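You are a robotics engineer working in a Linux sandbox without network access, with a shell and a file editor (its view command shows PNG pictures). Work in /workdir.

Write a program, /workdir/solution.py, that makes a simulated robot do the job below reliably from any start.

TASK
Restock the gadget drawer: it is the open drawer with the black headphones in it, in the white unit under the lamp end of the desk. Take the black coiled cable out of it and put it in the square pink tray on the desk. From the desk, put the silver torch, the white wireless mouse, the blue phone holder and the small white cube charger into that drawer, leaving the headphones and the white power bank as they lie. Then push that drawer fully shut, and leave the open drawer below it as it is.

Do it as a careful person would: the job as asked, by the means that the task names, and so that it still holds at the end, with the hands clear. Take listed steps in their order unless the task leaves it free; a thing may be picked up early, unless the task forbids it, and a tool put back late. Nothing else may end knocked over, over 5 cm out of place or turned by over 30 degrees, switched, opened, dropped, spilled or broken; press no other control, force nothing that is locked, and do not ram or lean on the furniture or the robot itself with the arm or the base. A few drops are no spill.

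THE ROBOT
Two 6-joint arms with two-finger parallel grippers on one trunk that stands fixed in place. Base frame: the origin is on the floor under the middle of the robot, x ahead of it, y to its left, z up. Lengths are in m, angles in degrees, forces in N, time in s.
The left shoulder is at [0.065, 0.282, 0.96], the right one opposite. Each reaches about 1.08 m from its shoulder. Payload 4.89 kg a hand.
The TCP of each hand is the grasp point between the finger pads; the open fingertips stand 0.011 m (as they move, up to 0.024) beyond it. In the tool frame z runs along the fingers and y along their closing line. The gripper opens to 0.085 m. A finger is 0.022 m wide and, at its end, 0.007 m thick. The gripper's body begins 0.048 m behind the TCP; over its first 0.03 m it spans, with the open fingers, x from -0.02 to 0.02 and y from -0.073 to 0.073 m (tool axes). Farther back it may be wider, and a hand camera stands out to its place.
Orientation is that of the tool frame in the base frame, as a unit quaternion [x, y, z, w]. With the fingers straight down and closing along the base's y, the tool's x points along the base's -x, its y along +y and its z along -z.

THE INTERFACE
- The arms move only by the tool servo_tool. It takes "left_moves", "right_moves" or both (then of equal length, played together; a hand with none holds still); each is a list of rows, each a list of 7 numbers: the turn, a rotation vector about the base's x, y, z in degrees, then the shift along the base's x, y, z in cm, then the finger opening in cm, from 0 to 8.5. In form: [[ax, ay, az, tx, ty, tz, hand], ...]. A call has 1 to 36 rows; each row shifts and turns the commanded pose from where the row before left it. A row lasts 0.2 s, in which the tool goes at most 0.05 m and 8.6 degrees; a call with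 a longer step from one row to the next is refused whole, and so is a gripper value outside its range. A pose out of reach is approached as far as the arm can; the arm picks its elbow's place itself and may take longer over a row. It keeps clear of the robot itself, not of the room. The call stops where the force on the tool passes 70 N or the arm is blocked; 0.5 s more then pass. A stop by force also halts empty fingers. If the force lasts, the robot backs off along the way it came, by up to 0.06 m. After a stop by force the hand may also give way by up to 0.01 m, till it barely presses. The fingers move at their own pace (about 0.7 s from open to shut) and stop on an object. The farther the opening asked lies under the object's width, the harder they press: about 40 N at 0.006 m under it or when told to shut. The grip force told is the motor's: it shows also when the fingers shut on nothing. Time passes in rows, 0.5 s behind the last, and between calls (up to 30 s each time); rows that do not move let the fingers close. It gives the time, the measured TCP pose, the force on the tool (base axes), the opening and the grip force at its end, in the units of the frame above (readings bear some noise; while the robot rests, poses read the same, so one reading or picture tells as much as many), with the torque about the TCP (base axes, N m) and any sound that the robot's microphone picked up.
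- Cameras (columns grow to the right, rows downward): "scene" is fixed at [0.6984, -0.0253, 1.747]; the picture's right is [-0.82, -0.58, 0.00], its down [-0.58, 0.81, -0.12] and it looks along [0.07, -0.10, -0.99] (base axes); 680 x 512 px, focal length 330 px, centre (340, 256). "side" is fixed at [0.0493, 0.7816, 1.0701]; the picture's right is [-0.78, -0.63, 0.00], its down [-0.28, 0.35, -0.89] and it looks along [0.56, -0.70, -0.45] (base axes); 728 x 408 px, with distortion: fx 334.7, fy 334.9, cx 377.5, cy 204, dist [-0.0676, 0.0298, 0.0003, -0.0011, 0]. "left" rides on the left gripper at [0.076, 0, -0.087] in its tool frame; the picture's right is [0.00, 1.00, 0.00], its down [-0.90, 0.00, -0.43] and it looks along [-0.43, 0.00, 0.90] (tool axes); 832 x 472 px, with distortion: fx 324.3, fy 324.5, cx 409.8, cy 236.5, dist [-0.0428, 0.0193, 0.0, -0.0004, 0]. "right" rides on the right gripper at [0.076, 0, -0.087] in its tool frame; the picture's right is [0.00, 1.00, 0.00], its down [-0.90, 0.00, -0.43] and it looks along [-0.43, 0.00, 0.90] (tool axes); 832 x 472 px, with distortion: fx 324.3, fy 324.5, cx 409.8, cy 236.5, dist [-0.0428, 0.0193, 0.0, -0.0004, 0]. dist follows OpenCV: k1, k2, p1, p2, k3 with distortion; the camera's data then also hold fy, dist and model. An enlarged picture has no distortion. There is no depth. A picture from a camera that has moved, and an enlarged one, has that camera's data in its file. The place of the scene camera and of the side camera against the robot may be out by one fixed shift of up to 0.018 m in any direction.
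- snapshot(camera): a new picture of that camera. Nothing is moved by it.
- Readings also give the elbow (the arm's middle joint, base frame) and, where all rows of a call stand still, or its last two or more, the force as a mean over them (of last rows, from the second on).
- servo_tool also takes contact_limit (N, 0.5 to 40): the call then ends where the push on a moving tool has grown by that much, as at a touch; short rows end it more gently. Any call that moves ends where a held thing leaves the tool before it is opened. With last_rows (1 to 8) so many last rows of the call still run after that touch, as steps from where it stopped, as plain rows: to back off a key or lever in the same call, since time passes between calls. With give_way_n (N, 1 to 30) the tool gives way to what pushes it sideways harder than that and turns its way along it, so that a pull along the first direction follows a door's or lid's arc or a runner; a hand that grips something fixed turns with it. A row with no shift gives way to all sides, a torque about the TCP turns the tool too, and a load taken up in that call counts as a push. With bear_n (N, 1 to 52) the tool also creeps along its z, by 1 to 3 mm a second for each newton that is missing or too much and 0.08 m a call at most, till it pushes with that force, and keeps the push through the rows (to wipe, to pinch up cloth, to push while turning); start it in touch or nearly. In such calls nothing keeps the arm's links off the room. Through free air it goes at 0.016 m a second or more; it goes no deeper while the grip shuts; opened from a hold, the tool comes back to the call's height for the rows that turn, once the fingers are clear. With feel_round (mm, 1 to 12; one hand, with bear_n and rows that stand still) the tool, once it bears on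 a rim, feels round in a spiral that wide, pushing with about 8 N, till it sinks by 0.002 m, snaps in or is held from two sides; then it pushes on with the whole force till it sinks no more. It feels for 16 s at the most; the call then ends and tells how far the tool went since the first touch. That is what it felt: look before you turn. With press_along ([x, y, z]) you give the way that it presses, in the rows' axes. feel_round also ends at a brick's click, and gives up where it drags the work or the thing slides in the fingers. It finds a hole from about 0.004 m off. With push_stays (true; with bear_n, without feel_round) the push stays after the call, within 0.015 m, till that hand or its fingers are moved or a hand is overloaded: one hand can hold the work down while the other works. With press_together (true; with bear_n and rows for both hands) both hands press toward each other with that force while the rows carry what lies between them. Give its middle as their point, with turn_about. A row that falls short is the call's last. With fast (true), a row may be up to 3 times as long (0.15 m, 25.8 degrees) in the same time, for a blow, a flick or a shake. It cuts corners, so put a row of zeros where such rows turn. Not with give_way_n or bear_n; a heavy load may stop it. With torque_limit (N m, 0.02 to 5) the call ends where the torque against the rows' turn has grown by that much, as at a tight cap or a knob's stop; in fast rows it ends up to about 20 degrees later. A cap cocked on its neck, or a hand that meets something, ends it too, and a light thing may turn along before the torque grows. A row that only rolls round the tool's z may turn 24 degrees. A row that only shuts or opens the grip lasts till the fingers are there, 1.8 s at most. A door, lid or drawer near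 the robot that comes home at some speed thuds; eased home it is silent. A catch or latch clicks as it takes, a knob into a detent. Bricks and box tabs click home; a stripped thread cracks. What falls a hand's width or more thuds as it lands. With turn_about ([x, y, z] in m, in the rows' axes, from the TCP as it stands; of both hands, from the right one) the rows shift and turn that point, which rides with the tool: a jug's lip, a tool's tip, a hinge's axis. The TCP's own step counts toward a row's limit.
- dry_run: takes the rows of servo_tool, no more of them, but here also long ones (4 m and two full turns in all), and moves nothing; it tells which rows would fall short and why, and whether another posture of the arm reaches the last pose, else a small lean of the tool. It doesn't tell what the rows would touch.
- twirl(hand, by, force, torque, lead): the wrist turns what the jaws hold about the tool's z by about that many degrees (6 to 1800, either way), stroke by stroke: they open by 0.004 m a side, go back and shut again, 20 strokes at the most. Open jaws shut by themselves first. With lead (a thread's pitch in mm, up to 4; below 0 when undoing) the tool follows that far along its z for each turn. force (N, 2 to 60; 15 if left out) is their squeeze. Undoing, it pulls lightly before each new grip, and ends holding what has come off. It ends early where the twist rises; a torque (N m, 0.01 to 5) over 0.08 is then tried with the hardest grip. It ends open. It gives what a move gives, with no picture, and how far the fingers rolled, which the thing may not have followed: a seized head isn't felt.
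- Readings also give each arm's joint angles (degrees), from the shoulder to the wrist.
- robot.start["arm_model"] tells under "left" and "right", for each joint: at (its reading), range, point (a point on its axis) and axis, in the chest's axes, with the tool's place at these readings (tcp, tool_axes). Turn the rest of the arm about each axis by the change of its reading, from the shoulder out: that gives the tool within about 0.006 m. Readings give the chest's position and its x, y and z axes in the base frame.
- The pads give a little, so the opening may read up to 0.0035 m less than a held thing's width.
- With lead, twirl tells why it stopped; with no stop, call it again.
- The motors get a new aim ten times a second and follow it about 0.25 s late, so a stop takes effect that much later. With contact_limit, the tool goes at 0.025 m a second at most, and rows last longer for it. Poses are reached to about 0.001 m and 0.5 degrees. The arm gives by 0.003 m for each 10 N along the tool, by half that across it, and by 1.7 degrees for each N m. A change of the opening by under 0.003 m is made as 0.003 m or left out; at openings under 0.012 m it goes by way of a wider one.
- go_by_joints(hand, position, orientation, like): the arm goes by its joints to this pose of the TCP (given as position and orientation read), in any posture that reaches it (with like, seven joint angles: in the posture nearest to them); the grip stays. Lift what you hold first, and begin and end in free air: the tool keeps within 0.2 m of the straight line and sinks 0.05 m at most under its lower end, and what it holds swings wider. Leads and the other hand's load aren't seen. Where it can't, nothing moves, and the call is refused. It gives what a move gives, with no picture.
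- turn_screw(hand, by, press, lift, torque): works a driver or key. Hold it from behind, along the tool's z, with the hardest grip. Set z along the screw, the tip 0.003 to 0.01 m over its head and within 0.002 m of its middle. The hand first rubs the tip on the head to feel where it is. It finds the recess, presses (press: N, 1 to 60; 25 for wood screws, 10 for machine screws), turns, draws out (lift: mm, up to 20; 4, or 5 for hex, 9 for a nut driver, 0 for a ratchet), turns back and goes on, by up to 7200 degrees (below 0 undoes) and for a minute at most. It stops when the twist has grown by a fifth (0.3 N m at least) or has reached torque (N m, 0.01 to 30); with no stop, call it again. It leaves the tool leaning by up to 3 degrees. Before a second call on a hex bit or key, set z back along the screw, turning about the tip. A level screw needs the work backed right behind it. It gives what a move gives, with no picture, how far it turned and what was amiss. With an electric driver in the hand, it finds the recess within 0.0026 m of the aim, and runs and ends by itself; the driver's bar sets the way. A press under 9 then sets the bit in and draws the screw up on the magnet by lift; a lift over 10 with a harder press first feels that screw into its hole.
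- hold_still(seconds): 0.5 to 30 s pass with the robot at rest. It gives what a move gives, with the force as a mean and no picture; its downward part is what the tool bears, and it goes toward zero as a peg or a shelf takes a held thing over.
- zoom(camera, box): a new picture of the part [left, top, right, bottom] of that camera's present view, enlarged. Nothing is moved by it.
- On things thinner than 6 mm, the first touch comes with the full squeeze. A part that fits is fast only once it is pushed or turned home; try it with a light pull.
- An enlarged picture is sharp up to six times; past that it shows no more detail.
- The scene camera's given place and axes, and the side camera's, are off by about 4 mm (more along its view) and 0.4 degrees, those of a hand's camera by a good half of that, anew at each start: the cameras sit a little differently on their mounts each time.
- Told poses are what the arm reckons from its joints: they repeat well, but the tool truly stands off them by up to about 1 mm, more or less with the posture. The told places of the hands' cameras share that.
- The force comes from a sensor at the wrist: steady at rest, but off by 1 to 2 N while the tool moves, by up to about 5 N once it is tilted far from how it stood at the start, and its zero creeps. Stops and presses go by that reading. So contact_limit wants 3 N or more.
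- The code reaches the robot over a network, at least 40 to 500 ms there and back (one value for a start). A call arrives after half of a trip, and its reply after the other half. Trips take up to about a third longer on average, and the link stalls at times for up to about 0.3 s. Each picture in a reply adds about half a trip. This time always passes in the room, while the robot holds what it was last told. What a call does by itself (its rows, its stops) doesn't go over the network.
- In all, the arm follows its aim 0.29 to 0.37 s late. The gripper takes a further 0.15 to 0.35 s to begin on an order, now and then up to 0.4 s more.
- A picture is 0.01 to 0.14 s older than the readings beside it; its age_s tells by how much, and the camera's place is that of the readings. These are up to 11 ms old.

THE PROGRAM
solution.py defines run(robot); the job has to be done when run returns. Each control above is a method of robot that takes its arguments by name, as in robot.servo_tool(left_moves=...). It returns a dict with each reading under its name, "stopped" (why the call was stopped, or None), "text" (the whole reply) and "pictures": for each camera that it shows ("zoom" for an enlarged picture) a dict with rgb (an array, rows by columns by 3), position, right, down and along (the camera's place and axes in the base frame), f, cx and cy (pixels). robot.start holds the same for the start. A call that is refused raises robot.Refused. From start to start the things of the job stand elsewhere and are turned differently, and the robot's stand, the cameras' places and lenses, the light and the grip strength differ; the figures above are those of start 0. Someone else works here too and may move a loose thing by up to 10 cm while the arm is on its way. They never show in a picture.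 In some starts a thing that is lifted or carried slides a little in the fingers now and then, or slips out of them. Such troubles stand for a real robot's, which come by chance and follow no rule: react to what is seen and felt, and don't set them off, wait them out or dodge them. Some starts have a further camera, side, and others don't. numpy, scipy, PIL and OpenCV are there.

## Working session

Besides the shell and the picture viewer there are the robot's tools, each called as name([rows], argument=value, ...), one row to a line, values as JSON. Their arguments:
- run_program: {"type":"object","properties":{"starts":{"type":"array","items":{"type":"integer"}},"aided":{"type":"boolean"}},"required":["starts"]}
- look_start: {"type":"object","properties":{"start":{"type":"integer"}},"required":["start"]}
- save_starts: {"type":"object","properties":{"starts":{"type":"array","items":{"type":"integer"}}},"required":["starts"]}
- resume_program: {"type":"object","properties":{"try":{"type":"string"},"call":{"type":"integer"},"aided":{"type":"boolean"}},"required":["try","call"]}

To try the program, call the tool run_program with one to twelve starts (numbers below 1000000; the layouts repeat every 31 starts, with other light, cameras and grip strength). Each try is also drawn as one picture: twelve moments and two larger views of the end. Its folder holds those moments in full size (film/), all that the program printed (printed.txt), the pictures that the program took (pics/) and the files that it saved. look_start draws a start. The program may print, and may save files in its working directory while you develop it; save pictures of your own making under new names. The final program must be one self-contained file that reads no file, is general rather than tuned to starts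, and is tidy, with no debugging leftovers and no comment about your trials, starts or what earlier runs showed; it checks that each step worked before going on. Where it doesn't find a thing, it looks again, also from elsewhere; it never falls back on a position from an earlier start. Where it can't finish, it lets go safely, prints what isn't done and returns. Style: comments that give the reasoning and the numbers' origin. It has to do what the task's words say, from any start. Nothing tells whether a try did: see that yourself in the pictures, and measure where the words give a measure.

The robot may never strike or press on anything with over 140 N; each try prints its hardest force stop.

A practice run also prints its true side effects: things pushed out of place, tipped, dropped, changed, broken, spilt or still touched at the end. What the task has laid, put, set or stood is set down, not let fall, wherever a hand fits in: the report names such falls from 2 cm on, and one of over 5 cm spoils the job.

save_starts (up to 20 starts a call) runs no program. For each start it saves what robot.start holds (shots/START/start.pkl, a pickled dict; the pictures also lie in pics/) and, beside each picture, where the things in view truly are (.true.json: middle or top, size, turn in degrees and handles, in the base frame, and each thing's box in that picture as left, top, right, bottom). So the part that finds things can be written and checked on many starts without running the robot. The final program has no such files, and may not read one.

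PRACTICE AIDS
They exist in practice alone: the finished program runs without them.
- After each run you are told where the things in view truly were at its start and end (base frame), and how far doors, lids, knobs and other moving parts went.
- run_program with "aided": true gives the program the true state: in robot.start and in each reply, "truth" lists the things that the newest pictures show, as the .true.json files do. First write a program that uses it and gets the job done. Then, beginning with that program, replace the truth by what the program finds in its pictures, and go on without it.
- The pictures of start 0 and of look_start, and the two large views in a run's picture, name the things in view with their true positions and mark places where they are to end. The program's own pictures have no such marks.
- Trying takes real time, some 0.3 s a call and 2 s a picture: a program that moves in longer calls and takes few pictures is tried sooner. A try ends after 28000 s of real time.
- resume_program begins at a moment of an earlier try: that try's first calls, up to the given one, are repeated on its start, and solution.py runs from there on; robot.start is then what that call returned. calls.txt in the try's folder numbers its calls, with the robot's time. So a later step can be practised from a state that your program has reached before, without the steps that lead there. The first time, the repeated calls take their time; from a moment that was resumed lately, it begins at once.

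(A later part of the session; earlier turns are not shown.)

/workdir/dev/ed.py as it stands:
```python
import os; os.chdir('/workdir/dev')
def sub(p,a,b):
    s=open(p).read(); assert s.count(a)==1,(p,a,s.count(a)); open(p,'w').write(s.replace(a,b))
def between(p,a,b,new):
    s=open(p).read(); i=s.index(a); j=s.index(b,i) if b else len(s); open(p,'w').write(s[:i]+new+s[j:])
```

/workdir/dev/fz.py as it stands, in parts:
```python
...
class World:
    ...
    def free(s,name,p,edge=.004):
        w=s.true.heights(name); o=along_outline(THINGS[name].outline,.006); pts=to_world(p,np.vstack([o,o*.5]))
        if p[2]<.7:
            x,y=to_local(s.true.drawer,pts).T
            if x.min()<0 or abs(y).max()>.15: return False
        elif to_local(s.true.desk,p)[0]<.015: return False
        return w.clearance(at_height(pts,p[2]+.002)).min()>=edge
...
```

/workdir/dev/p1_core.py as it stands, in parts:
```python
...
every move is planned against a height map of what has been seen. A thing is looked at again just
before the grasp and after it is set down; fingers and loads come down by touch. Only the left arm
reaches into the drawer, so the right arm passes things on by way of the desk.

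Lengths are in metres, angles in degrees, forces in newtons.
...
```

```bash
cd /workdir; cat dev/p2a.py
```

```text
# ----------------------------------------------------------------------------------------------
# Pictures. Places in a level plane are complex numbers x + iy here, which keeps turning short.
# ----------------------------------------------------------------------------------------------
def as_complex(xy):
    xy = np.asarray(xy, np.float32)
    return xy[..., 0] + 1j * xy[..., 1]


def ramp(value, low, high):
    return np.clip((value - low) / (high - low), 0, 1)


def blurred(image, sigma):
    return cv2.GaussianBlur(image, (0, 0), sigma)


class Camera:
    """A hand's camera. It sits a few millimetres off its told place; its own fingers show how."""
    MOUNT = np.array([0.076, 0, -0.087])              # place and axes from the robot's data
    AXES = np.array([[0, 1, 0], [-0.9026, 0, -0.4305], [-0.4305, 0, 0.9026]])
    # Edges of an open finger's pad as they appear in pictures, in the tool frame: from, to, and
    # the way to the brighter side.
    PAD_EDGES = np.array([[[-0.0126, 0.0435, -0.020], [-0.0126, 0.0435, 0.007], [-1, 0, 0]],
                          [[-0.0070, 0.0435, 0.0128], [0.0070, 0.0435, 0.0128], [0, 0, 1]],
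                          [[0.0085, 0.0457, -0.022], [0.0085, 0.0457, 0.007], [0, 1, 0]],
                          [[0.0045, 0.0465, -0.0242], [0.0045, 0.0495, -0.0242], [1, 0, 0]]])

    def __init__(self, picture):
        self.focal = np.array([picture["f"], picture.get("fy", picture["f"])])
        self.centre = np.array([picture["cx"], picture["cy"]])
        self.distortion = picture.get("dist", [0.0] * 5)
        self.shift = np.zeros(3)
        self.samples = []

    def pixels(self, rays):
        """Where rays in the camera's axes meet the picture, by OpenCV's model of the lens."""
        x, y, depth = np.moveaxis(rays, -1, 0)
        x, y = (np.clip(value / np.maximum(depth, 1e-3), -2, 2) for value in (x, y))
        k1, k2, p1, p2, k3 = self.distortion
        r2 = x * x + y * y
        bulge = 1 + r2 * (k1 + r2 * (k2 + r2 * k3)) + 2 * (p1 * y + p2 * x)
        pixels = np.stack([x * bulge + p2 * r2, y * bulge + p1 * r2], -1) * self.focal + self.centre
        return pixels.astype(np.float32)

    def calibrate(self, picture):
        """Fits the pads' edges in a picture of the open fingers.

        In the brightest of three pictures, nothing dark lies behind the black pads.
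        """
        if len(self.samples) == 3:
            return
        self.samples.append(picture["rgb"].mean(2, dtype=np.float32))
        grey = blurred(np.max(self.samples, 0), 1.0)
        points = both_sides(np.vstack([np.linspace(a, b, 10) + side * 0.0005 * normal
                                       for side in (1, -1) for a, b, normal in self.PAD_EDGES]))

        def contrast(shifts):
            where = self.pixels((points - self.MOUNT - shifts[:, None]) @ self.AXES.T)
            values = cv2.remap(grey, where, None, cv2.INTER_LINEAR).reshape(len(shifts), 2, 2, -1)
            return np.sqrt(np.maximum(0, values[:, :, 0] - values[:, :, 1])).mean((1, 2))

        self.shift = np.zeros(3)
        for steps in (np.arange(-10, 11) * 0.0008, np.arange(-4, 5) * 0.0002):
            shifts = self.shift + grid(steps, steps, steps)
            self.shift = shifts[in_parts(contrast, shifts, 500).argmax()]

    def unhidden(self, shape, opening):
        """Mask of the pixels that the hand itself, as boxes round its parts, leaves free."""
        tip, half = tip_reach(opening), opening / 2
        pad = grid([-0.013, 0.009], [half + 0.001, half + 0.009], [tip + 0.002, tip - 0.036])
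        back = grid([-0.010, 0.008], [half + 0.005, half + 0.017], [tip - 0.012, tip - 0.04])
        joint = grid([-0.019, 0.016], [half + 0.002, half + 0.028], [tip - 0.044])
        root = grid([-0.019, 0.016], [0.008, 0.066 + 0.15 * opening], [-0.062 - 0.25 * opening])
        palm = grid([-0.018, 0.018], [0, 0.04], [-0.052, -0.06])
        mask = np.ones(shape, np.uint8)
        for part, side in itertools.product((pad, back, np.vstack([joint, root]), palm), (1, -1)):
            corners = self.pixels((part * [1, side, 1] - self.MOUNT - self.shift) @ self.AXES.T)
            cv2.fillConvexPoly(mask, cv2.convexHull(corners.astype(np.int32)), 0)
        return cv2.erode(mask, np.ones((7, 7)))


class View:
    """One picture of a hand's camera."""

    def __init__(self, camera, picture, opening):
        self.camera, self.told_position = camera, picture["position"]
        self.axes = np.array([picture[key] for key in ("right", "down", "along")])
        rgb = picture["rgb"].astype(np.float32)
        self.unhidden = camera.unhidden(rgb.shape[:2], opening)
        # Desk and drawer are white, and fill much of every picture: they give the exposure and
        # the colour cast.
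        pixels = rgb[::4, ::4][self.unhidden[::4, ::4] > 0]
        pale = (np.ptp(pixels, axis=1) < 0.16 * pixels.max(1)) & (pixels.min(1) > 90)
        pixels = pixels[pale] if pale.sum() > 200 else pixels
        unclipped = pixels[pixels.max(1) <= max(250, np.percentile(pixels.max(1), 10))]
        cast = np.median(unclipped / unclipped.mean(1, keepdims=True).clip(1), axis=0)
        balanced = rgb / (cast * np.median(pixels)).astype(np.float32)
        # Where the picture is burnt out its colour means nothing.
        burnt = ramp(rgb.min(2, keepdims=True), 228, 245)
        balanced += burnt * (balanced.mean(2, keepdims=True) - balanced)
        self.rgb = blurred(balanced, 0.6).astype(np.float16)
        self.unburnt = self.unhidden * (blurred(rgb.min(2), 1.0) < 250)

    @property
    def position(self):
        return self.told_position + self.camera.AXES @ self.camera.shift @ self.axes

    def project(self, points):
        return self.camera.pixels((points - self.position) @ self.axes.T)

    def masks_at(self, pixels):
        return [cv2.remap(mask, pixels, None, cv2.INTER_NEAREST)
                for mask in (self.unhidden, self.unburnt)]

    def is_burnt_at(self, pose):
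        """Whether so much round a pose is plain white that a pale thing may not show in it."""
        steps = np.arange(-0.05, 0.051, 0.005)
        points = at_height(pose[:2] + grid(steps, steps), pose[2])
        unhidden, unburnt = self.masks_at(self.project(points[None]))
        return unburnt.sum() < 0.55 * unhidden.sum()

    def hide(self, name, pose):
        """Leaves out of the picture from now on what a thing covers."""
        outline = to_world(pose, THINGS[name].outline * 1.1)
        corners = np.vstack([at_height(outline, pose[2] + z) for z in (0, THINGS[name].height)])
        hull = cv2.convexHull(self.project(corners).astype(np.int32))
        cv2.fillConvexPoly(self.unhidden, hull, 0)


def slope(layer, sigma, faint):
    """Direction of rise at edges, about 1 long wherever the rise is well over faint.

    White things on white have no strong edges, so any clear one counts in full. The part of a
    rise that is much wider than sigma is taken off: that is the soft shadow round every thing.
    """
    band = blurred(layer, sigma) - 0.9 * blurred(layer, 3 * sigma)
    rise = (cv2.Sobel(band, -1, 1, 0) + 1j * cv2.Sobel(band, -1, 0, 1)) * (sigma / 8)
    size = abs(rise)
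    around = cv2.dilate(size, np.ones((1 + 2 * int(2 * sigma),) * 2))
    return rise * size / (around ** 2 + faint ** 2)


def features(rgb, soft):
    """Named maps of a picture in which white is about 1. Their values stay within -1 and 1.

    Each ramp starts over the pictures' grain and colour noise, and is full for the thing that it
    is meant for. Sizes are pixels, so millimetres: the mouse's seams are up to 4 mm wide, the
    torch's grooves and the charger's prongs under 2 mm.
    """
    def softened(layer):
        return blurred(layer, 2) if soft else layer

    grey = rgb.mean(2)
    yield "seen", np.ones_like(grey)
    brighter = slope(grey, 1.2, 0.004)
    yield "brighter", slope(grey, 2.4, 0.004) if soft else brighter
    yield "warmer", slope(rgb[..., 0] - rgb[..., 2], 2.4 if soft else 1.2, 0.008)
    yield "busy", softened(ramp(cv2.dilate(abs(brighter), np.ones((3, 3))), 0.4, 0.8))
    # With its angle doubled, a slope no longer tells the bright side from the dark.
    doubled = (brighter ** 2 / (abs(brighter) + 0.05))[..., None].view(np.float32)
    yield "edge", blurred(doubled, 2.6 if soft else 0.6).view(np.complex64)[..., 0]
    band = blurred(grey, 1.5) - blurred(grey, 7)
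    yield "glow", softened(np.clip(band / (np.sqrt(blurred(band * band, 6)) + 0.008), -1, 1))
    # Thin lines are what a closing or an opening takes out of the picture.
    closed = cv2.morphologyEx(grey, cv2.MORPH_CLOSE, np.ones((9, 9)))
    yield "seam", softened(blurred(ramp(1 - grey / (closed + 0.01), 0.06, 0.25), 0.7))
    closed = cv2.morphologyEx(grey, cv2.MORPH_CLOSE, np.ones((5, 5)))
    yield "groove", softened(blurred(ramp(closed - grey, 0.02, 0.07), 0.7))
    opened = cv2.morphologyEx(grey, cv2.MORPH_OPEN, np.ones((5, 5)))
    yield "glint", softened(blurred(ramp(grey - opened, 0.012, 0.05), 0.7))
    red, green, blue = cv2.split(blurred(rgb, 0.8))
    top = np.maximum(np.maximum(red, green), blue)
    scale = top + 0.1
    colourful = (top - np.minimum(np.minimum(red, green), blue)) / scale
    yield "dark", softened(ramp(top, 0.62, 0.42))
    yield "tint", softened(ramp(colourful, 0.09, 0.17))
    yield "gaudy", softened(ramp(colourful, 0.35, 0.45))
    yield "blue", softened(ramp((blue - red) / scale, 0.2, 0.35))
    yield "pink", softened(ramp((red - green) / scale, 0.07, 0.16))
    yield "rose", softened(ramp((np.minimum(red, blue) - green) / scale, 0.015, 0.045))
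    yield "lilac", ramp(blurred(((red + blue) / 2 - green) / scale, 2), 0.002, 0.009)
    yield "green", softened(ramp((green - np.maximum(red, blue)) / scale, 0.06, 0.16))


class Sheet:
    """A view laid flat on a level plane, a pixel to the millimetre, as maps of what is seen.

    A soft sheet has blurred maps of half that fineness, in which a rough search in steps of some
    millimetres still finds things. Maps are kept as bytes: a whole desk has many pixels.
    """
    ZERO, ONE = 128, 120
    OPPOSITE = {"darker": "brighter", "cooler": "warmer"}

    def __init__(self, view, z, low, high, soft=False):
        self.z, self.corner, self.soft = z, as_complex(low), soft
        self.nadir, self.altitude = as_complex(view.position), np.float32(view.position[2] - z)
        self.pixel = 0.002 if soft else 0.001
        xs, ys = (np.arange(a, b, 0.001) for a, b in zip(low, high))
        where = in_parts(lambda some: view.project(
            np.stack(np.broadcast_arrays(xs, some[:, None], z), -1)), ys, 100)
        rgb = cv2.remap(view.rgb.astype(np.float32), where, None, cv2.INTER_LINEAR,
                        borderMode=cv2.BORDER_REPLICATE)
        unhidden, unburnt = view.masks_at(where)
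        self.seen = cv2.erode(unhidden, np.ones((5, 5), np.uint8))
        self.maps = {}
        self.keep("unburnt", unburnt.astype(np.float32))
        for name, layer in features(rgb, soft):
            self.keep(name, layer)

    def keep(self, name, layer):
        thin = (slice(None, None, 1 + self.soft),) * 2
        channels = (layer[thin] * self.seen[thin])[..., None].view(np.float32)
        self.maps[name] = cv2.convertScaleAbs(channels, alpha=self.ONE, beta=self.ZERO)

    def read(self, name, places):
        """A map's values at a table of places, given from the point under the camera."""
        if name in self.OPPOSITE:
            return -self.read(self.OPPOSITE[name], places)
        where = ((places + (self.nadir - self.corner)) * (1 / self.pixel)).astype(np.complex64)
        values = cv2.remap(self.maps[name], where[..., None].view(np.float32), None,
                           cv2.INTER_LINEAR, borderValue=(self.ZERO,) * 4)
        values = (values - np.float32(self.ZERO)) * (1 / self.ONE)
        return values.view(np.complex64)[..., 0] if values.ndim == 3 else values

    def mean_near(self, name, side, places):
        """A map's mean in squares round some places."""
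        if (name, side) not in self.maps:
            self.maps[name, side] = cv2.blur(self.maps[name], (int(side / self.pixel),) * 2)
        padded = np.pad(places, (0, -len(places) % 100)).reshape(-1, 100)     # for cv2.remap
        return self.read((name, side), padded).ravel()[:len(places)]

    def vote(self, places):
        """How much this view counts at some places: most if it is near and not burnt out."""
        places = places - self.nadir
        distance = abs(places) ** 2 + self.altitude ** 2
        return ((0.02 + self.mean_near("seen", 0.04, places))
                * (0.1 + self.mean_near("unburnt", 0.08, places)) / distance ** 2)

    def cover(self, layer, outline, height):
        """Paints into a layer what an upright thing covers."""
        zooms = np.array([[1], [self.altitude / (self.altitude - height)]])
        places = (as_complex(outline) - self.nadir) * zooms + self.nadir - self.corner
        pixels = np.c_[places.real.ravel(), places.imag.ravel()] / self.pixel
        cv2.fillConvexPoly(layer, cv2.convexHull(pixels.astype(np.int32)), 1)


def dotted(corners, spacing):
    """Points along a line, and the normals on its right: outward, if it runs anticlockwise."""
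    corners = as_complex(corners)
    sides = np.diff(corners)
    ends = np.cumsum(abs(sides))
    count = max(2, round(ends[-1] / spacing))
    at = (np.arange(count, dtype=np.float32) + 0.5) / count * ends[-1]
    side = np.searchsorted(ends, at)
    direction = sides[side] / abs(sides[side])
    return corners[1:][side] - (ends[side] - at) * direction, -1j * direction


class Rim:
    """Lines of a thing's silhouette, and how the picture changes in crossing them inward.

    Its profile lists (inset, height) pairs; the camera sees whichever stands out farthest.
    """

    def __init__(self, lines, profile, change, weight, spacing=0.005):
        self.points, self.normals = np.hstack([dotted(corners, spacing) for corners in lines])
        self.profile, self.change, self.weight = np.array(profile, np.float32), change, weight

    def rate(self, sheet, at, turn, lift):
        """The rating of each pose, and the share of the lines that is in sight."""
        thin = slice(None, None, 2 if sheet.soft and len(self.points) > 16 else 1)
        normal, foot = self.normals[thin] * turn, at + self.points[thin] * turn
        out = (foot * normal.conj()).real
        rim = farthest = None
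        for inset, height in self.profile:
            zoom = sheet.altitude / (sheet.altitude - height - lift)
            layer, reach = (foot - inset * normal) * zoom, (out - inset) * zoom
            rim = layer if rim is None else np.where(reach > farthest, layer, rim)
            farthest = reach if farthest is None else np.maximum(reach, farthest)
        inward = normal ** 2 if self.change == "edge" else -normal
        rating = (sheet.read(self.change, rim) * inward.conj()).real
        return rating.mean(1), sheet.read("seen", rim).mean(1)


class Marks:
    """Points on or beside a thing, as x, y, height, where a map should be high, or low."""

    def __init__(self, points, colour, weight):
        points = np.array(points, np.float32)
        self.points, self.heights = as_complex(points), points[:, 2]
        self.colour, self.weight = colour, weight

    def rate(self, sheet, at, turn, lift):
        zoom = sheet.altitude / (sheet.altitude - self.heights - lift)
        places = (at + self.points * turn) * zoom
        return sheet.read(self.colour, places).mean(1), sheet.read("seen", places).mean(1)


def likeness(parts, sheets, poses):
    """How well a thing in each of the poses explains the sheets, from about 0 to 1."""
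    poses = np.asarray(poses, np.float32).reshape(-1, 4)
    centres, turns = as_complex(poses), np.exp(1j * np.radians(poses[:, 3]))
    votes = np.array([sheet.vote(centres) for sheet in sheets])
    votes /= votes.max(0)
    sums = np.zeros((len(parts), 2, len(poses)), np.float32)
    for sheet, vote in zip(sheets, votes):
        chosen = np.flatnonzero(vote > (0.7 if sheet.soft else 0.25))
        if len(chosen):
            where = (centres[chosen, None] - sheet.nadir, turns[chosen, None],
                     poses[chosen, 2:3] - np.float32(sheet.z))
            for total, part in zip(sums, parts):
                total[:, chosen] += vote[chosen] * np.array(part.rate(sheet, *where))
    # What is hidden speaks neither for nor against a pose, as long as most of it is seen.
    return np.array([part.weight for part in parts]) @ (sums[:, 0] / np.maximum(sums[:, 1], 0.7))


def refined(parts, sheets, pose, size):
    """Climbs from a pose to the best one near it. Size is how far the thing's ends stand out."""
    for step, count in ((0.0015, 4), (0.001, 1), (0.0005, 2)):
        steps = np.arange(-count, count + 1) * step
        moves = grid(steps, steps, [0], np.degrees(steps / size))
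        for _ in range(3):
            ratings = likeness(parts, sheets, pose + moves)
            pose = pose + moves[ratings.argmax()]
            if abs(moves[ratings.argmax()] / moves.max(0).clip(1e-9)).max() < 1:
                break
    return pose, ratings.max()


def rough_fits(parts, sheets, poses, size, period=360.0, most=6, doubt=lambda poses: 0.0):
    """The likeliest few of the poses that are unlike each other.

    Most poses lie on the bare desk, so after each part of the looks the worse half is dropped.
    """
    ratings = np.zeros(len(poses), np.float32)
    for part in parts:
        ratings += in_parts(lambda some: likeness([part], sheets, some), poses, 8000)
        kept = np.sort(np.argsort(-ratings)[:max(8000, len(poses) // 2)])
        poses, ratings = poses[kept], ratings[kept]
    ratings -= in_parts(lambda some: doubt(some) + np.zeros(len(some)), poses)
    fits = []
    for _ in range(most):
        fits.append(poses[ratings.argmax()].astype(float).round(5))
        ratings[(np.linalg.norm(poses[:, :2] - fits[-1][:2], axis=1) < 0.01)
                & (abs(wrap(poses[:, 3] - fits[-1][3], period)) < np.degrees(0.014 / size))] = -9
    return fits
```

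```bash
cd /workdir; cat dev/p2b.py dev/p2c.py
```

```text
# ----------------------------------------------------------------------------------------------
# How things look. Places are measured on the things. The weights of what speaks for a thing add
# up to about 1, and are largest for what nothing else in the room has; a negative weight marks
# what it must not show. The part that sifts best comes first.
# ----------------------------------------------------------------------------------------------
def line(corners, spacing):
    """Points along a line of (x, y, height) corners."""
    corners = np.array(corners, float)
    length = np.r_[0, np.cumsum(np.linalg.norm(np.diff(corners, axis=0), axis=1))]
    at = np.linspace(0, length[-1], 2 + int(length[-1] / spacing))
    return np.stack([np.interp(at, length, column) for column in corners.T], -1)


def dots_round(outline, spacing, height):
    return at_height(along_outline(outline, spacing), height)


def both_sides(points):
    return np.vstack([points, np.array(points) * [1, -1, 1]])


def loop(corners):
    return [np.vstack([corners, corners[:1]])]


def flanks(left):
    """The two sides of a thing, from the left one listed from back to front."""
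    return np.split(mirrored(left), 2)


def upright(low, high):
    return [(0, low), (0, high)]


def round_bar(radius, axis):
    return [(radius * (1 - np.cos(a)), axis + radius * np.sin(a)) for a in np.radians([-35, 0, 35])]


@dataclass
class Looks:
    """How a thing appears."""
    parts: list
    hint: tuple               # (map, side of a square, least mean): where it is worth seeking
    least: float              # likeness from which it counts as seen: half that of a clear view
    period: float = 360.0     # it looks the same after this turn


CABLE_PLUGS = (loop(rectangle(0.031, 0.055, 0.0055, 0.0175))
               + loop(rectangle(0.031, 0.055, -0.0165, -0.0085)))
TORCH_BODY = flanks([(-0.078, 0.0148), (0.020, 0.0148)])
TORCH_HEAD = flanks([(0.024, 0.015), (0.044, 0.022), (0.078, 0.022)])
TORCH_RIBS = [[(x, -0.011), (x, 0.011)] for x in (0.048, 0.053, 0.059, 0.064)]
TORCH_GROOVES = both_sides([(x, y, z) for x in (0.050, 0.056, 0.062)
                            for y, z in [(0.004, 0.044), (0.012, 0.041)]])
TORCH_SHADOW = both_sides(line([(-0.075, 0.017, 0.016), (0.02, 0.017, 0.02)], 0.02))
TORCH_BACK = [(-0.075, 0, 0.030), (-0.045, 0, 0.031), (-0.015, 0, 0.033), (0.024, 0, 0.036),
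              (0.038, 0, 0.041)]
MOUSE_BASE = mirrored([[-0.053, 0.006], [-0.048, 0.018], [-0.042, 0.024], [-0.030, 0.030],
                       [-0.015, 0.032], [0.006, 0.030], [0.030, 0.029], [0.042, 0.026],
                       [0.050, 0.019], [0.053, 0.008]])
MOUSE_SIDE_SEAMS = both_sides(np.vstack([
    line([(-0.034, 0.0255, 0.020), (-0.018, 0.0285, 0.023), (0.007, 0.026, 0.022)], 0.008),
    line([(-0.043, 0.003, 0.022), (-0.041, 0.010, 0.022), (-0.030, 0.020, 0.026)], 0.008),
    line([(0.013, 0.0225, 0.024), (0.036, 0.022, 0.018)], 0.008)]))
MOUSE_KEY_SEAMS = both_sides(line([(-0.005, 0.001, 0.034), (0.0, 0.0045, 0.034),
                                   (0.018, 0.0065, 0.030), (0.036, 0.0055, 0.022)], 0.008))
MOUSE_WHEEL_SLOT = [(0.004, 0, 0.034), (0.010, 0, 0.032), (0.023, 0, 0.030), (0.032, 0, 0.026),
                    (0.040, 0, 0.021), (0.048, 0, 0.016)]
MOUSE_SHELL = both_sides(line([(-0.034, 0.005, 0.030), (-0.018, 0.010, 0.034),
                               (0.0, 0.014, 0.031), (0.040, 0.014, 0.019)], 0.01))
CHARGER_BODY = loop(rectangle(-0.008, 0.022, -0.014, 0.014))
CHARGER_TOP = grid([-0.002, 0.016], [-0.008, 0.008], [0.026])
CUPS_OUTSIDE = flanks([(-0.085, 0.081), (-0.025, 0.083)])
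CUPS_INSIDE = [side[::-1] for side in flanks([(-0.085, 0.050), (-0.025, 0.051)])]
CUPS_ENDS = [[(-0.092, 0.072), (-0.092, 0.054)], [(-0.092, -0.054), (-0.092, -0.072)]]
HEADBAND = both_sides([(0.0, 0.074, 0.036), (0.045, 0.052, 0.036), (0.07, 0.015, 0.036)])

LOOKS = {
    CABLE: Looks([
        Rim(loop(circle(COIL_X, 0, COIL_OUTER, 32)), upright(0.003, 0.011), "darker", 0.3, 0.007),
        Rim(loop(circle(COIL_X, 0, COIL_INNER, 32)[::-1]), upright(0.003, 0.011), "darker", 0.25,
            0.007),
        Rim(CABLE_PLUGS, upright(0.002, 0.008), "darker", 0.3, 0.006),
        Marks(at_height(circle(COIL_X, 0, 0.030, 8), 0.008), "dark", 0.1),
        Marks(grid([0.037, 0.049], [0.0115, -0.0125], [0.006]), "dark", 0.15)],
        ("dark", 0.04, 0.06), 0.33),
    # Silver on a glaring desk may be the brighter or the darker. The grooves round the torch's
    # head show in any light, and unlike its black button however it has rolled.
    TORCH: Looks([
        Rim(TORCH_BODY, round_bar(0.0148, 0.0175), "edge", 0.15, 0.008),
        Rim(TORCH_HEAD, round_bar(0.02, 0.022), "edge", 0.25, 0.008),
        Rim(TORCH_HEAD, round_bar(0.02, 0.022), "brighter", 0.15, 0.008),
        Rim([[(-0.081, 0.008), (-0.081, -0.008)]], upright(0.004, 0.027), "edge", 0.15),
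        Rim([[(0.080, -0.01), (0.080, 0.01)]], upright(0.004, 0.043), "edge", 0.1),
        Rim(TORCH_RIBS, [(0, 0.042)], "edge", 0.15, 0.007),
        Marks(TORCH_GROOVES, "groove", 0.3),
        Marks(TORCH_SHADOW, "glow", -0.15),
        Rim(loop(rectangle(-0.003, 0.016, -0.001, 0.010)), [(0, 0.035)], "darker", 0.1),
        Marks(grid([0.002, 0.011], [0.002, 0.007], [0.035]), "dark", 0.1),
        Marks(TORCH_BACK, "tint", -0.5),
        Marks(TORCH_BACK, "dark", -0.2)],
        ("busy", 0.04, 0.1), 0.34),
    # White on white, the mouse is known by the dark seams of its shell.
    MOUSE: Looks([
        Rim(loop(MOUSE_BASE), [(0, 0.004), (0, 0.010), (0.006, 0.022)], "brighter", 0.2, 0.007),
        Marks(MOUSE_SIDE_SEAMS, "seam", 0.4),
        Marks(MOUSE_KEY_SEAMS, "seam", 0.25),
        Marks(MOUSE_WHEEL_SLOT, "seam", 0.25),
        Marks(MOUSE_SHELL, "seam", -0.6),
        Marks(MOUSE_SHELL, "dark", -1.0),
        Marks(MOUSE_SHELL[::3], "tint", -0.6)],
        ("seam", 0.04, 0.08), 0.36),
    HOLDER: Looks([
        Rim(loop(THINGS[HOLDER].outline), upright(0, 0.023), "cooler", 0.7),
        Marks(grid([-0.018, 0, 0.018], [-0.012, 0.012], [0.012]), "blue", 0.3)],
        ("blue", 0.02, 0.4), 0.3, 180),
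    # In a shadow the charger's sides are as dull as the desk, but its plain top still stands out.
    # Its two prongs glint and the gap between them does not. Prongs that point away are hidden
    # behind the bright body, so brightness there speaks for them too.
    CHARGER: Looks([
        Marks(grid([-0.004, 0.018], [-0.010, 0.010], [0.026]), "glow", 0.14),
        Rim(CHARGER_BODY, upright(0.002, 0.024), "edge", 0.38, 0.003),
        Marks(grid([-0.015, -0.019], [-0.0063, 0.0063], [0.014]), "busy", 0.14),
        Marks(grid([-0.015, -0.018, -0.021], [-0.0063, 0.0063], [0.014]), "glint", 0.31),
        Marks(grid([-0.015, -0.018, -0.021], [0], [0.014]), "glint", -0.3),
        Marks(grid([-0.013, -0.017], [0], [0.013]), "glow", 0.035),
        Rim(CHARGER_BODY, upright(0.002, 0.024), "brighter", 0.1, 0.003),
        Rim(CHARGER_BODY, [(0, 0.025)], "brighter", 0.12, 0.003),
        Marks(dots_round(rectangle(-0.013, 0.027, -0.019, 0.019), 0.012, 0.012), "glow", -0.15),
        Marks(grid([0.001, 0.007, 0.013], [-0.006, 0, 0.006], [0.026]), "busy", -0.07),
        Marks(CHARGER_TOP, "tint", -0.5),
        Marks(CHARGER_TOP, "dark", -0.5),
        Marks(CHARGER_TOP, "seam", -0.2)],
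        ("busy", 0.05, 0.05), 0.38),
    TRAY: Looks([
        Rim(loop(THINGS[TRAY].outline), [(0.004, 0), (0, TRAY_HEIGHT)], "warmer", 0.8, 0.008),
        Marks(dots_round(THINGS[TRAY].outline * 0.85, 0.04, 0.015), "pink", 0.2)],
        ("pink", 0.11, 0.5), 0.4, 180),
    # The power bank is a plain bright slab with a shadow all round.
    POWER_BANK: Looks([
        Rim(loop(THINGS[POWER_BANK].outline), upright(0.003, 0.013), "brighter", 0.5, 0.007),
        Marks(dots_round(rectangle(-0.072, 0.072, -0.036, 0.036), 0.012, 0.006), "glow", -0.4),
        Marks(dots_round(rectangle(-0.065, 0.065, -0.029, 0.029), 0.02, 0.015), "glow", 0.2),
        Marks(grid([-0.03, 0, 0.03], [-0.02, 0.02], [0.016]), "busy", -0.3)],
        ("seen", 0.09, 0.3), 0.4, 180),
    HEADPHONES: Looks([
        Rim(CUPS_OUTSIDE, upright(0.02, 0.055), "darker", 0.25, 0.01),
        Rim(CUPS_INSIDE, upright(0.015, 0.06), "darker", 0.25, 0.01),
        Rim(CUPS_ENDS, round_bar(0.036, 0.036), "darker", 0.15),
        Marks(both_sides(grid([-0.075, -0.035], [0.066], [0.04])), "dark", 0.2),
        Marks(HEADBAND, "dark", 0.2),
        Marks(grid([-0.07, -0.03], [-0.02, 0.02], [0.03]), "dark", -0.4)],
        ("dark", 0.16, 0.12), 0.4),
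    # These two are round, and only ever seen from the robot's side. The bottle is clear but for
    # its green label, whose lower edge tells where it stands.
    MUG: Looks([
        Rim([circle(0, 0, 0.039)[3:14]], [(0.008, 0), (0, 0.095)], "warmer", 0.6),
        Marks(grid([-0.03], [-0.015, 0.015], [0.01, 0.045, 0.08]), "rose", 0.4)],
        ("rose", 0.05, 0.5), 0.4, 1),
    BOTTLE: Looks([
        Marks(at_height(circle(0, 0, 0.032, 24)[8:17], 0.072), "green", 1.0),
        Marks(at_height(circle(0, 0, 0.032, 24)[9:16], 0.056), "green", -0.5)],
        ("green", 0.08, 0.01), 0.3, 1),
}

# A mouse that falls far lands on its back and rocks to one side, where the edge of its sole is
# 26 mm high against 40 mm on the other. The sole is plain, and faintly lilac.
MOUSE_SOLE = both_sides(grid([-0.036, -0.018, 0, 0.018, 0.036], [0.004, 0.016], [0.033]))
UPTURNED_LOOKS = {
    MOUSE: Looks([
        Rim(loop(MOUSE_BASE), [(0.001, 0.026), (0.001, 0.040)], "edge", 1.0, 0.007),
        Marks(dots_round(MOUSE_BASE * 0.85, 0.01, 0.033), "lilac", 0.6),
        Marks(dots_round(MOUSE_BASE * 1.3, 0.01, 0.033), "lilac", -0.3),
        Marks(MOUSE_SOLE, "busy", -0.3),
        Marks(MOUSE_SOLE, "dark", -1.0),
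        Marks(MOUSE_SOLE[::2], "tint", -0.3),
        Marks(MOUSE_SOLE[::2], "rose", -0.5)],
        ("busy", 0.08, 0.05), 0.38),
}

# The furniture is whiter and cooler than the brown floor beside it. The drawer shows by the tops
# of its side walls, which end at its front, and by that front's top on both sides of the notch.
WALL_TOP = [(0, WALL_Z - DRAWER_Z)]
DRAWER_LOOKS = [
    part for change in ("brighter", "cooler") for part in (
        Rim(flanks([(0.02, OUTER_HALF), (0.26, OUTER_HALF)]), WALL_TOP, change, 0.3, 0.02),
        Rim(flanks([(-0.07, OUTER_HALF), (-0.01, OUTER_HALF)]), WALL_TOP, change, -0.15, 0.015),
        Rim([[(0, 0.15), (0, 0.08)], [(0, -0.08), (0, -0.15)]], [(0, 0.138)], change, 0.2, 0.01))]
DESK_LOOKS = [Rim([[(0, -0.25), (0, -0.6)]], upright(-0.03, 0), change, 0.5, 0.01)
              for change in ("brighter", "cooler")]
FRONT_FOOT_LOOKS = [Rim([[(0, 0.13), (0, -0.13)]], [(0, -0.007)], "brighter", 1.0)]


# ----------------------------------------------------------------------------------------------
# Finding things
# ----------------------------------------------------------------------------------------------
STEP = 0.004                  # of the rough search; the soft maps forgive half of it
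MOVED = 0.12                  # how far round its last place a thing is sought: 10 cm and a margin
SURE = 0.12                   # likeness over the least that it takes to see a thing in a new place
LEAD = 0.45                   # share of the least likeness that, from afar, is worth a closer look
FURNITURE_LEAST = 0.3         # the likeness asked of the drawer's walls and of the desk's edge
DRAWER_SIZE = 0.25            # how far the lines that show the drawer reach from its origin
# The plainest things come first: what they explain is not taken for a white thing later.
ON_DESK = (TRAY, MUG, BOTTLE, HOLDER, MOUSE, CABLE, TORCH, CHARGER)
IN_DRAWER = (HEADPHONES, POWER_BANK, CABLE, HOLDER, MOUSE, TORCH, CHARGER)
NOT_BARE = ("dark", "gaudy", "rose", "blue", "green", "busy")     # maps that the desk is low in


def size_of(name):
    return np.linalg.norm(THINGS[name].outline, axis=1).max()


def sheets_round(views, pose, reach, soft=False):
    """Sheets of the surface round a pose, from those views that are near enough to count."""
    distances = [np.linalg.norm(view.position - pose[:3]) for view in views]
    return [Sheet(view, pose[2], pose[:2] - reach, pose[:2] + reach, soft)
            for view, distance in zip(views, distances) if distance < 1.6 * min(distances)]


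def places_within(frame, ranges, centre=(0, 0), reach=np.inf):
    """The places of a rough search in the ranges of a frame, or only those near a centre."""
    low, high = np.transpose(ranges)
    centre = np.clip(centre, low, high)
    bounds = zip(np.maximum(low, centre - reach), np.minimum(high, centre + reach))
    return to_world(frame, grid(*(np.arange(first, last, STEP) for first, last in bounds)))


def rough_finds(name, looks, sheets, places, doubt):
    """Rough poses of a thing, sought in every turn at those places that hint at it."""
    colour, side, least = looks.hint
    promise = 0
    for sheet in sheets:
        zoom = sheet.altitude / (sheet.altitude - THINGS[name].height / 2)
        hint = sheet.mean_near(colour, side, (as_complex(places) - sheet.nadir) * zoom)
        promise += sheet.vote(as_complex(places)) * (hint - least)
    places = places[promise > 0]
    if not len(places):
        return []
    # From one turn to the next the thing's ends go 9 mm, about two steps of the search.
    count = 1 + int(np.radians(looks.period) * size_of(name) / 0.009)
    poses = np.empty((len(places), count, 4), np.float32)
    poses[..., :2], poses[..., 2] = places[:, None], sheets[0].z
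    poses[..., 3] = np.linspace(0, looks.period, count, endpoint=False)
    return rough_fits(looks.parts, sheets, poses.reshape(-1, 4), size_of(name), looks.period,
                      doubt=doubt)


def apart(name, pose, other):
    """The farthest that a point of the thing lies from where it would in the other pose."""
    turn = np.radians(wrap(pose[3] - other[3], LOOKS[name].period))
    return np.linalg.norm(pose[:3] - other[:3]) + abs(turn) * size_of(name)


class Eyes:
    """Takes pictures, and keeps the room up to date with them."""

    def __init__(self, link, room):
        self.link, self.room = link, room
        self.cameras = {}
        self.fallen = set()       # names of things that have slipped out of the fingers
        self.misses = []          # names of things that were sought in vain
        self.mistakes = []        # (name, pose) where a thing turned out not to be

    def look(self, arm):
        picture = self.link.robot.snapshot(camera=arm.name)["pictures"][arm.name]
        camera = self.cameras.setdefault(arm.name, Camera(picture))
        opening = arm.reading("gripper_width")
        if opening > WIDE_OPEN - 0.002:
            camera.calibrate(picture)
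        return View(camera, picture, opening)

    # The furniture --------------------------------------------------------------------------
    def find_furniture(self, views):
        """Seeks an open drawer anywhere in the left arm's reach, then the desk's edge behind it."""
        area = WALL_Z, (0.05, -0.3), (0.9, 0.8)
        poses = grid(np.arange(0.15, 0.6, 0.005), np.arange(-0.05, 0.55, 0.005), [DRAWER_Z],
                     np.arange(-12, 12.1, 1.5))
        sheets = [Sheet(view, *area, soft=True) for view in views]
        rough = rough_fits(DRAWER_LOOKS, sheets, poses, DRAWER_SIZE, most=12)
        sheets = [Sheet(view, *area) for view in views]
        drawer, rating = max((refined(DRAWER_LOOKS, sheets, pose, DRAWER_SIZE) for pose in rough),
                             key=lambda fit: fit[1])
        # The drawer's runners are 0.42 long. The desk's edge is read to its right, over the floor.
        poses = np.array([np.r_[to_world(drawer, [x, 0]), DESK_Z, drawer[3]]
                          for x in np.arange(0.2, 0.5, 0.001)])
        sheets = sheets_round(views, poses[len(poses) // 2] - [0, 0.4, 0, 0], 0.35)
        ratings = likeness(DESK_LOOKS, sheets, poses)
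        if min(rating, ratings.max()) < FURNITURE_LEAST:
            return False
        self.room.drawer, self.room.desk = drawer, poses[ratings.argmax()]
        return True

    def drawer_gap(self, view):
        """How far the lower edge of the drawer's front is seen to stand out from the unit."""
        gaps = np.arange(-0.02, 0.3, 0.001)
        poses = np.array([np.r_[to_world(self.room.desk, [OVERHANG - gap, 0]), self.room.drawer[2:]]
                          for gap in gaps])
        sheets = sheets_round([view], poses[150], DRAWER_SIZE)
        return gaps[likeness(FRONT_FOOT_LOOKS, sheets, poses).argmax()]

    # One thing ------------------------------------------------------------------------------
    def has_tumbled(self, name, z):
        """Only the fall into the drawer is long enough to throw a thing over, or onto others."""
        return name in self.fallen and z < DESK_Z

    def faces(self, name, z):
        """The ways in which a thing may appear on the surface of that height."""
        if self.has_tumbled(name, z) and name in UPTURNED_LOOKS:
            return [LOOKS[name], UPTURNED_LOOKS[name]]
        return [LOOKS[name]]

    def doubt(self, name, z):
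        """Rates poses down that reach into other things, proved wrong, or are far from the last.

        The first alone rules a pose out, unless the thing has tumbled and is seen nowhere else; the
        others only decide between fits that are about equal.
        """
        last = self.room.poses.get(name)
        world = self.room.heights(name, clutter=False)
        outline = along_outline(THINGS[name].outline, 0.02)
        points = np.vstack([0.85 * outline, 0.4 * outline[::2]])
        overlap = 0.25 if self.has_tumbled(name, z) and name in self.misses else 0.6

        def rate(poses):
            under = world.height[world.cells(to_world(poses[:, None], points))]
            total = overlap * (abs(under - poses[:, 2:3]) > 0.006).mean(1)
            if last is not None:
                total += 0.08 * (np.linalg.norm(poses[:, :3] - last[:3], axis=1) > 0.025)
            for thing, pose in self.mistakes:
                if thing == name:
                    total += 0.15 * (np.linalg.norm(poses[:, :3] - pose[:3], axis=1) < 0.02)
            return total

        return rate

    def fit_near(self, name, views, pose):
        """The fit of a thing nearest to a pose, and its likeness."""
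        sheets = sheets_round(views, pose, size_of(name) + 0.05 + min(THINGS[name].height, 0.1))
        return max((refined(looks.parts, sheets, pose, size_of(name))
                    for looks in self.faces(name, pose[2])), key=lambda fit: fit[1])

    def find(self, name, views, sheets, places):
        """The likeliest poses of a thing at any of the places, with their likeness, best first."""
        z = sheets[0].z
        doubt, fits = self.doubt(name, z), []
        for looks in self.faces(name, z):
            for rough in rough_finds(name, looks, sheets, places, doubt):
                rough[2] = z if name == TRAY else self.room.floor_at(rough)
                pose, rating = self.fit_near(name, views, rough)
                fits.append((pose, rating - doubt(pose[None])[0]))
        return sorted(fits, key=lambda fit: -fit[1]) or [(None, 0.0)]

    def find_near(self, name, view, pose):
        frame, *ranges = self.room.surface(pose[2])
        places = places_within(frame, ranges, to_local(frame, pose), MOVED)
        sheets = sheets_round([view], np.r_[pose[:2], frame[2]], MOVED + 0.13, soft=True)
        return self.find(name, [view], sheets, places)[0]

    def fit_at(self, name, view, pose):
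        """The fit nearest to a pose, its likeness, and the share of the thing that is in sight."""
        outline = at_height(to_world(pose, THINGS[name].outline), pose[2] + THINGS[name].height / 2)
        in_sight, _ = view.masks_at(view.project(outline[None]))
        return (*self.fit_near(name, [view], pose), in_sight.mean())

    def least(self, name):
        """The likeness asked of a thing. Each time that it is missed, a little less will do."""
        return LOOKS[name].least - 0.04 * min(self.misses.count(name), 3)

    def note(self, name, pose, rating, margin=0.0):
        """Believes a fit if it is good enough, and says whether it was."""
        good = rating >= self.least(name) + margin
        if good:
            self.room.poses[name] = pose
        return good

    def forget(self, name, mistaken=False):
        pose = self.room.poses.pop(name, None)
        self.room.set_down.discard(name)
        if mistaken and pose is not None:
            self.mistakes.append((name, pose))

    def update(self, name, view):
        """Finds a thing anew in a close picture. It may have been moved since the last one.

        A burnt-out picture counts only if it surely shows the thing; else the fingers will tell.
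        """
        pose = self.room.poses[name]
        burnt = view.is_burnt_at(pose)
        if not self.note(name, *self.find_near(name, view, pose), SURE * burnt) and not burnt:
            self.forget(name)
        self.refresh(view, name)

    def inspect(self, name, view, lead):
        """Decides from a close picture whether a lead is the thing. False if it cannot tell."""
        if not self.note(name, *self.find_near(name, view, lead), SURE):
            if view.is_burnt_at(lead):
                return False
            self.mistakes.append((name, lead))
        return True

    def still_there(self, name, view):
        """For a picture from just over the thing, in which the fingers hide some of it."""
        pose = self.room.poses[name]
        fit, rating, _ = self.fit_at(name, view, pose)
        if view.is_burnt_at(pose) and rating < self.least(name) + SURE:
            return True
        return rating > 0.8 * self.least(name) and apart(name, fit, pose) < 0.01

    def confirm(self, name, view):
        """Looks at a thing that was set down.

        The torch and the charger can vanish in the glare of the white floor, and anything can in
        a burnt-out picture. Such a thing was felt to touch down, so it counts as lying there
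        unless it is seen elsewhere.
        """
        self.refresh(view, name)
        pose = self.room.poses[name]
        fit, rating = self.fit_near(name, [view], pose)
        other, better = self.find_near(name, view, pose)
        if better > max(rating, self.least(name)) + SURE:
            fit, rating = other, better
        may_vanish = name in (TORCH, CHARGER) or view.is_burnt_at(pose)
        if not self.note(name, fit, rating) and not may_vanish:
            self.forget(name)

    def update_held(self, held, stance, view):
        """The cable turns a little in the fingers, and has little room to spare in the tray."""
        pose = held.pose_at(stance)
        if held.name == CABLE:
            # It can only turn about the pinch; without that limit one plug passes for the other.
            play = np.arange(-2, 3) * 0.001
            slips = grid(play, play, [0], np.arange(-18, 19), [0], [0])
            poses = held.pose_at(stance + slips)
            ratings = likeness(LOOKS[CABLE].parts, sheets_round([view], pose, 0.13), poses)
            held.pose, held.stance = poses[np.argmax(ratings - 0.0003 * slips[:, 3] ** 2)], stance
        view.hide(held.name, pose)
        self.refresh(view)

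    # All things -----------------------------------------------------------------------------
    def refresh(self, view, skip=None):
        """Notes which of the things close under the camera have clearly been moved."""
        for name, pose in list(self.room.poses.items()):
            offset = view.position - pose[:3]
            if name in (skip, MUG, BOTTLE) or not np.hypot(*offset[:2]) / 1.2 < offset[2] < 0.45:
                continue
            fit, rating, in_sight = self.fit_at(name, view, pose)
            if in_sight < 0.6:
                continue
            if rating < LOOKS[name].least + SURE:
                other, better = self.find_near(name, view, pose)
                if better > rating + 2 * SURE:
                    fit, rating = other, better
            # A slanted or partial view is less exact than the one that placed the thing.
            if apart(name, fit, pose) > max(0.012 if in_sight > 0.9 else 0.03, size_of(name) / 5):
                self.note(name, fit, rating, SURE)

    def survey(self, views, names, z):
        """Seeks things all over a surface. Returns leads to those that are not surely seen."""
        frame, *ranges = self.room.surface(z)
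        places = places_within(frame, ranges)
        sheets = [Sheet(view, z, places.min(0) - 0.08, places.max(0) + 0.14, soft=True)
                  for view in views]
        leads = []
        for name in names:
            fits = self.find(name, views, sheets, places)
            if name in BYSTANDERS:
                self.note(name, *fits[0])
            elif not self.note(name, *fits[0], SURE):
                poses = [pose for pose, rating in fits if rating > LEAD * LOOKS[name].least]
                leads += [(name, pose) for k, pose in enumerate(poses)
                          if all(np.linalg.norm((pose - other)[:2]) > 0.06 for other in poses[:k])]
        return leads

    def survey_drawer(self, views, names):
        """These views are nearer than the first ones, so they also place the drawer better.

        The things that are to stay are always sought, as something may have fallen against them.
        """
        room, names = self.room, {*names, HEADPHONES, POWER_BANK}
        sheet = Sheet(views[0], WALL_Z, room.drawer[:2] - 0.25, room.drawer[:2] + 0.35)
        drawer, rating = refined(DRAWER_LOOKS, [sheet], room.drawer, DRAWER_SIZE)
        if rating > FURNITURE_LEAST + 0.1:
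            room.drawer = drawer
        return self.survey(views, [name for name in IN_DRAWER if name in names], DRAWER_Z)

    def survey_desk(self, views, names):
        return self.survey(views, [name for name in ON_DESK if name in names], DESK_Z)

    def mark_clutter(self, views):
        """Notes whatever else is on the desk, up to a hand's width beyond the arms' reach."""
        cells = HeightMap.ORIGIN + HeightMap.CELL * np.indices(HeightMap.SHAPE).transpose(1, 2, 0)
        x, y = np.moveaxis(to_local(self.room.desk, cells), -1, 0)
        chosen = (x > 0.012) & (x < 0.45) & (y > -1.0) & (y < 0.175)
        cells = cells[chosen]
        places = as_complex(cells)
        votes = marks = 1e-6
        for view in views:
            sheet = Sheet(view, DESK_Z, cells.min(0) - 0.03, cells.max(0) + 0.03)
            covered = np.zeros_like(sheet.seen)
            for name, pose in self.room.poses.items():
                if pose[2] >= DESK_Z:
                    sheet.cover(covered, to_world(pose, THINGS[name].outline), THINGS[name].height)
            free = np.float32(1) - cv2.dilate(covered, np.ones((15, 15)))
            odd = np.max([sheet.maps[name] for name in NOT_BARE], 0)
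            sheet.keep("free", free)
            sheet.keep("odd", free * (odd - np.float32(sheet.ZERO)) / sheet.ONE)
            lifted = (places - sheet.nadir) * sheet.altitude / (sheet.altitude - 0.008)
            votes += sheet.vote(places) * sheet.mean_near("free", 0.003, lifted)
            marks += sheet.vote(places) * sheet.mean_near("odd", 0.003, lifted)
        mask = np.zeros(HeightMap.SHAPE, np.uint8)
        mask[chosen] = marks > 0.6 * votes + 1e-5
        # Closing fills a white pen between its edges; opening drops the mere outline of a flat mat.
        for operation, width in ((cv2.MORPH_CLOSE, 11), (cv2.MORPH_OPEN, 7)):
            disc = cv2.getStructuringElement(cv2.MORPH_ELLIPSE, (width, width))
            mask = cv2.morphologyEx(mask, operation, disc)
        self.room.clutter = mask > 0
```

```bash
cd /workdir; export OMP_NUM_THREADS=1; python3 - <<'E'
import sys; sys.path.insert(0,'/workdir/dev')
from ed import *
sub('p1_core.py','''before the grasp and after it is set down; fingers and loads come down by touch. Only the left arm
reaches into the drawer, so the right arm passes things on by way of the desk.
''','''before the grasp and after it is set down; fingers and loads come down by touch. What has been moved
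or has slipped is sought and taken anew, and what is boxed in is first dragged free. Only the left
arm reaches into the drawer, so the right arm passes things on by way of the desk.
''')
E
cd /workdir; mkdir -p dev/bak5; cp dev/p[1234]*.py dev/bak5/; python3 dev/build.py log; awk 'length>100' solution.py | head; cat dev/build.py; cat dev/sum3.py
```

```text
log 2213 lines
_N = {CABLE:'coiled cable',TORCH:'torch',MOUSE:'white wireless mouse',HOLDER:'blue phone holder',CHARGER:'small white charger',TRAY:'pink tray',MUG:'mug',BOTTLE:'water bottle',HEADPHONES:'headphones',POWER_BANK:'power bank'}
                _print(s.n, r['clock'], h, r[h+'_position'], 'F', r[h+'_force'], 'w', r[h+'_gripper_width'], r[h+'_gripper_force'], 'ask', round(a[h+'_moves'][-1][6], 1), 'rows', len(a[h+'_moves']), (r['stopped'] or '')[:70], file=_servo_file, flush=True)
            if k == 'servo_tool' and (r['stopped'] and 'as much as was asked' not in r['stopped'] or 'heard' in r['text'] or 'out of reach' in r['text']):
                print(f'   [{s.n}] t={r["clock"]} {h} at', r[h+'_position'], 'F', r[h+'_force'], 'w', r[h+'_gripper_width'], '|', str(r['stopped'])[:95], [l for l in r['text'].split('\n') if 'heard' in l or 'out of reach' in l])
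            if k == 'dry_run' and 'fall short' in r['text']: print(f'   [{s.n}] dry:', r['text'][:200].replace('\n', ' '))
    view = _look0(self, arm); held = _sys._getframe(1).f_locals.get('held') if _sys._getframe(1).f_code.co_name == 'lay' else None
    names = [v for v in (_sys._getframe(1).f_locals.get('name'), getattr(_sys._getframe(1).f_locals.get('held'), 'name', None)) if v]
    _LOG.append(dict(n=rb.n, arm=arm.name, chain=chain, name=names[0] if names else None, truth=view.T, stance=arm.stance, width=arm.reading('gripper_width'),
        held=None if held is None else dict(name=held.name, pose=held.pose.copy(), stance=held.stance.copy(), width=held.width),
        state={k: v for k, v in self.link.state.items() if k not in ('pictures', 'truth', 'text', 'arm_model')},
import sys
mode=sys.argv[1]
s=''.join(open(f'/workdir/dev/{p}.py').read() for p in ('p1_core','p2a','p2b','p2c','p3_plan','p4_job'))
if mode!='final': s+=f'\n_AID={mode=="aid"}\n'+open('/workdir/dev/aid.py').read()
compile(s,'solution.py','exec')
open(sys.argv[2] if sys.argv[2:] else '/workdir/solution.py','w').write(s)
print(mode,len(s.split('\n')),'lines')
import sys,glob,re,numpy as np
for r in sorted(glob.glob(f'/workdir/runs/{sys.argv[1]}*')):
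    try: T=open(r+'/trace.txt').read().split('\n')
    except: print(r,'no trace'); continue
    out=[]
    for l in T:
        m=re.search(r'err \[(.*)\]',l); e=np.array(m.group(1).split(),float) if m else np.zeros(4)
        odd=('REJECTED' in l or 'False' in l or l.startswith(('Trouble','Giving','Not')) or 'refresh' in l and abs(e).max()>4 or (abs(e)>[4.5,4.5,2,6]).any() and ' mug ' not in l
             or l.startswith('   [') and 'thud' not in l or 'thud' in l and not re.search(r', 0\.3[56]\d*\]',l))
        m=re.search(r'early (\S+)',l)
        if m and abs(float(m.group(1)))>.011: odd=True
        m=re.search(r' w (\S+) cost (\S+) gripw (\S+)',l)
        if m and (abs(float(m.group(1))-float(m.group(3)))>.0035 or float(m.group(2))>6): odd=True
        if ' approach ' in l and 'DRAG' not in l: odd=False
        if 'DRAG' in l: odd=True
        if odd: out.append('   '+re.sub(r'\s+',' ',l)[:150])
    print(r.split('/')[-1],T[-2:][0][:60]); print('\n'.join(out)) if out else 0
```

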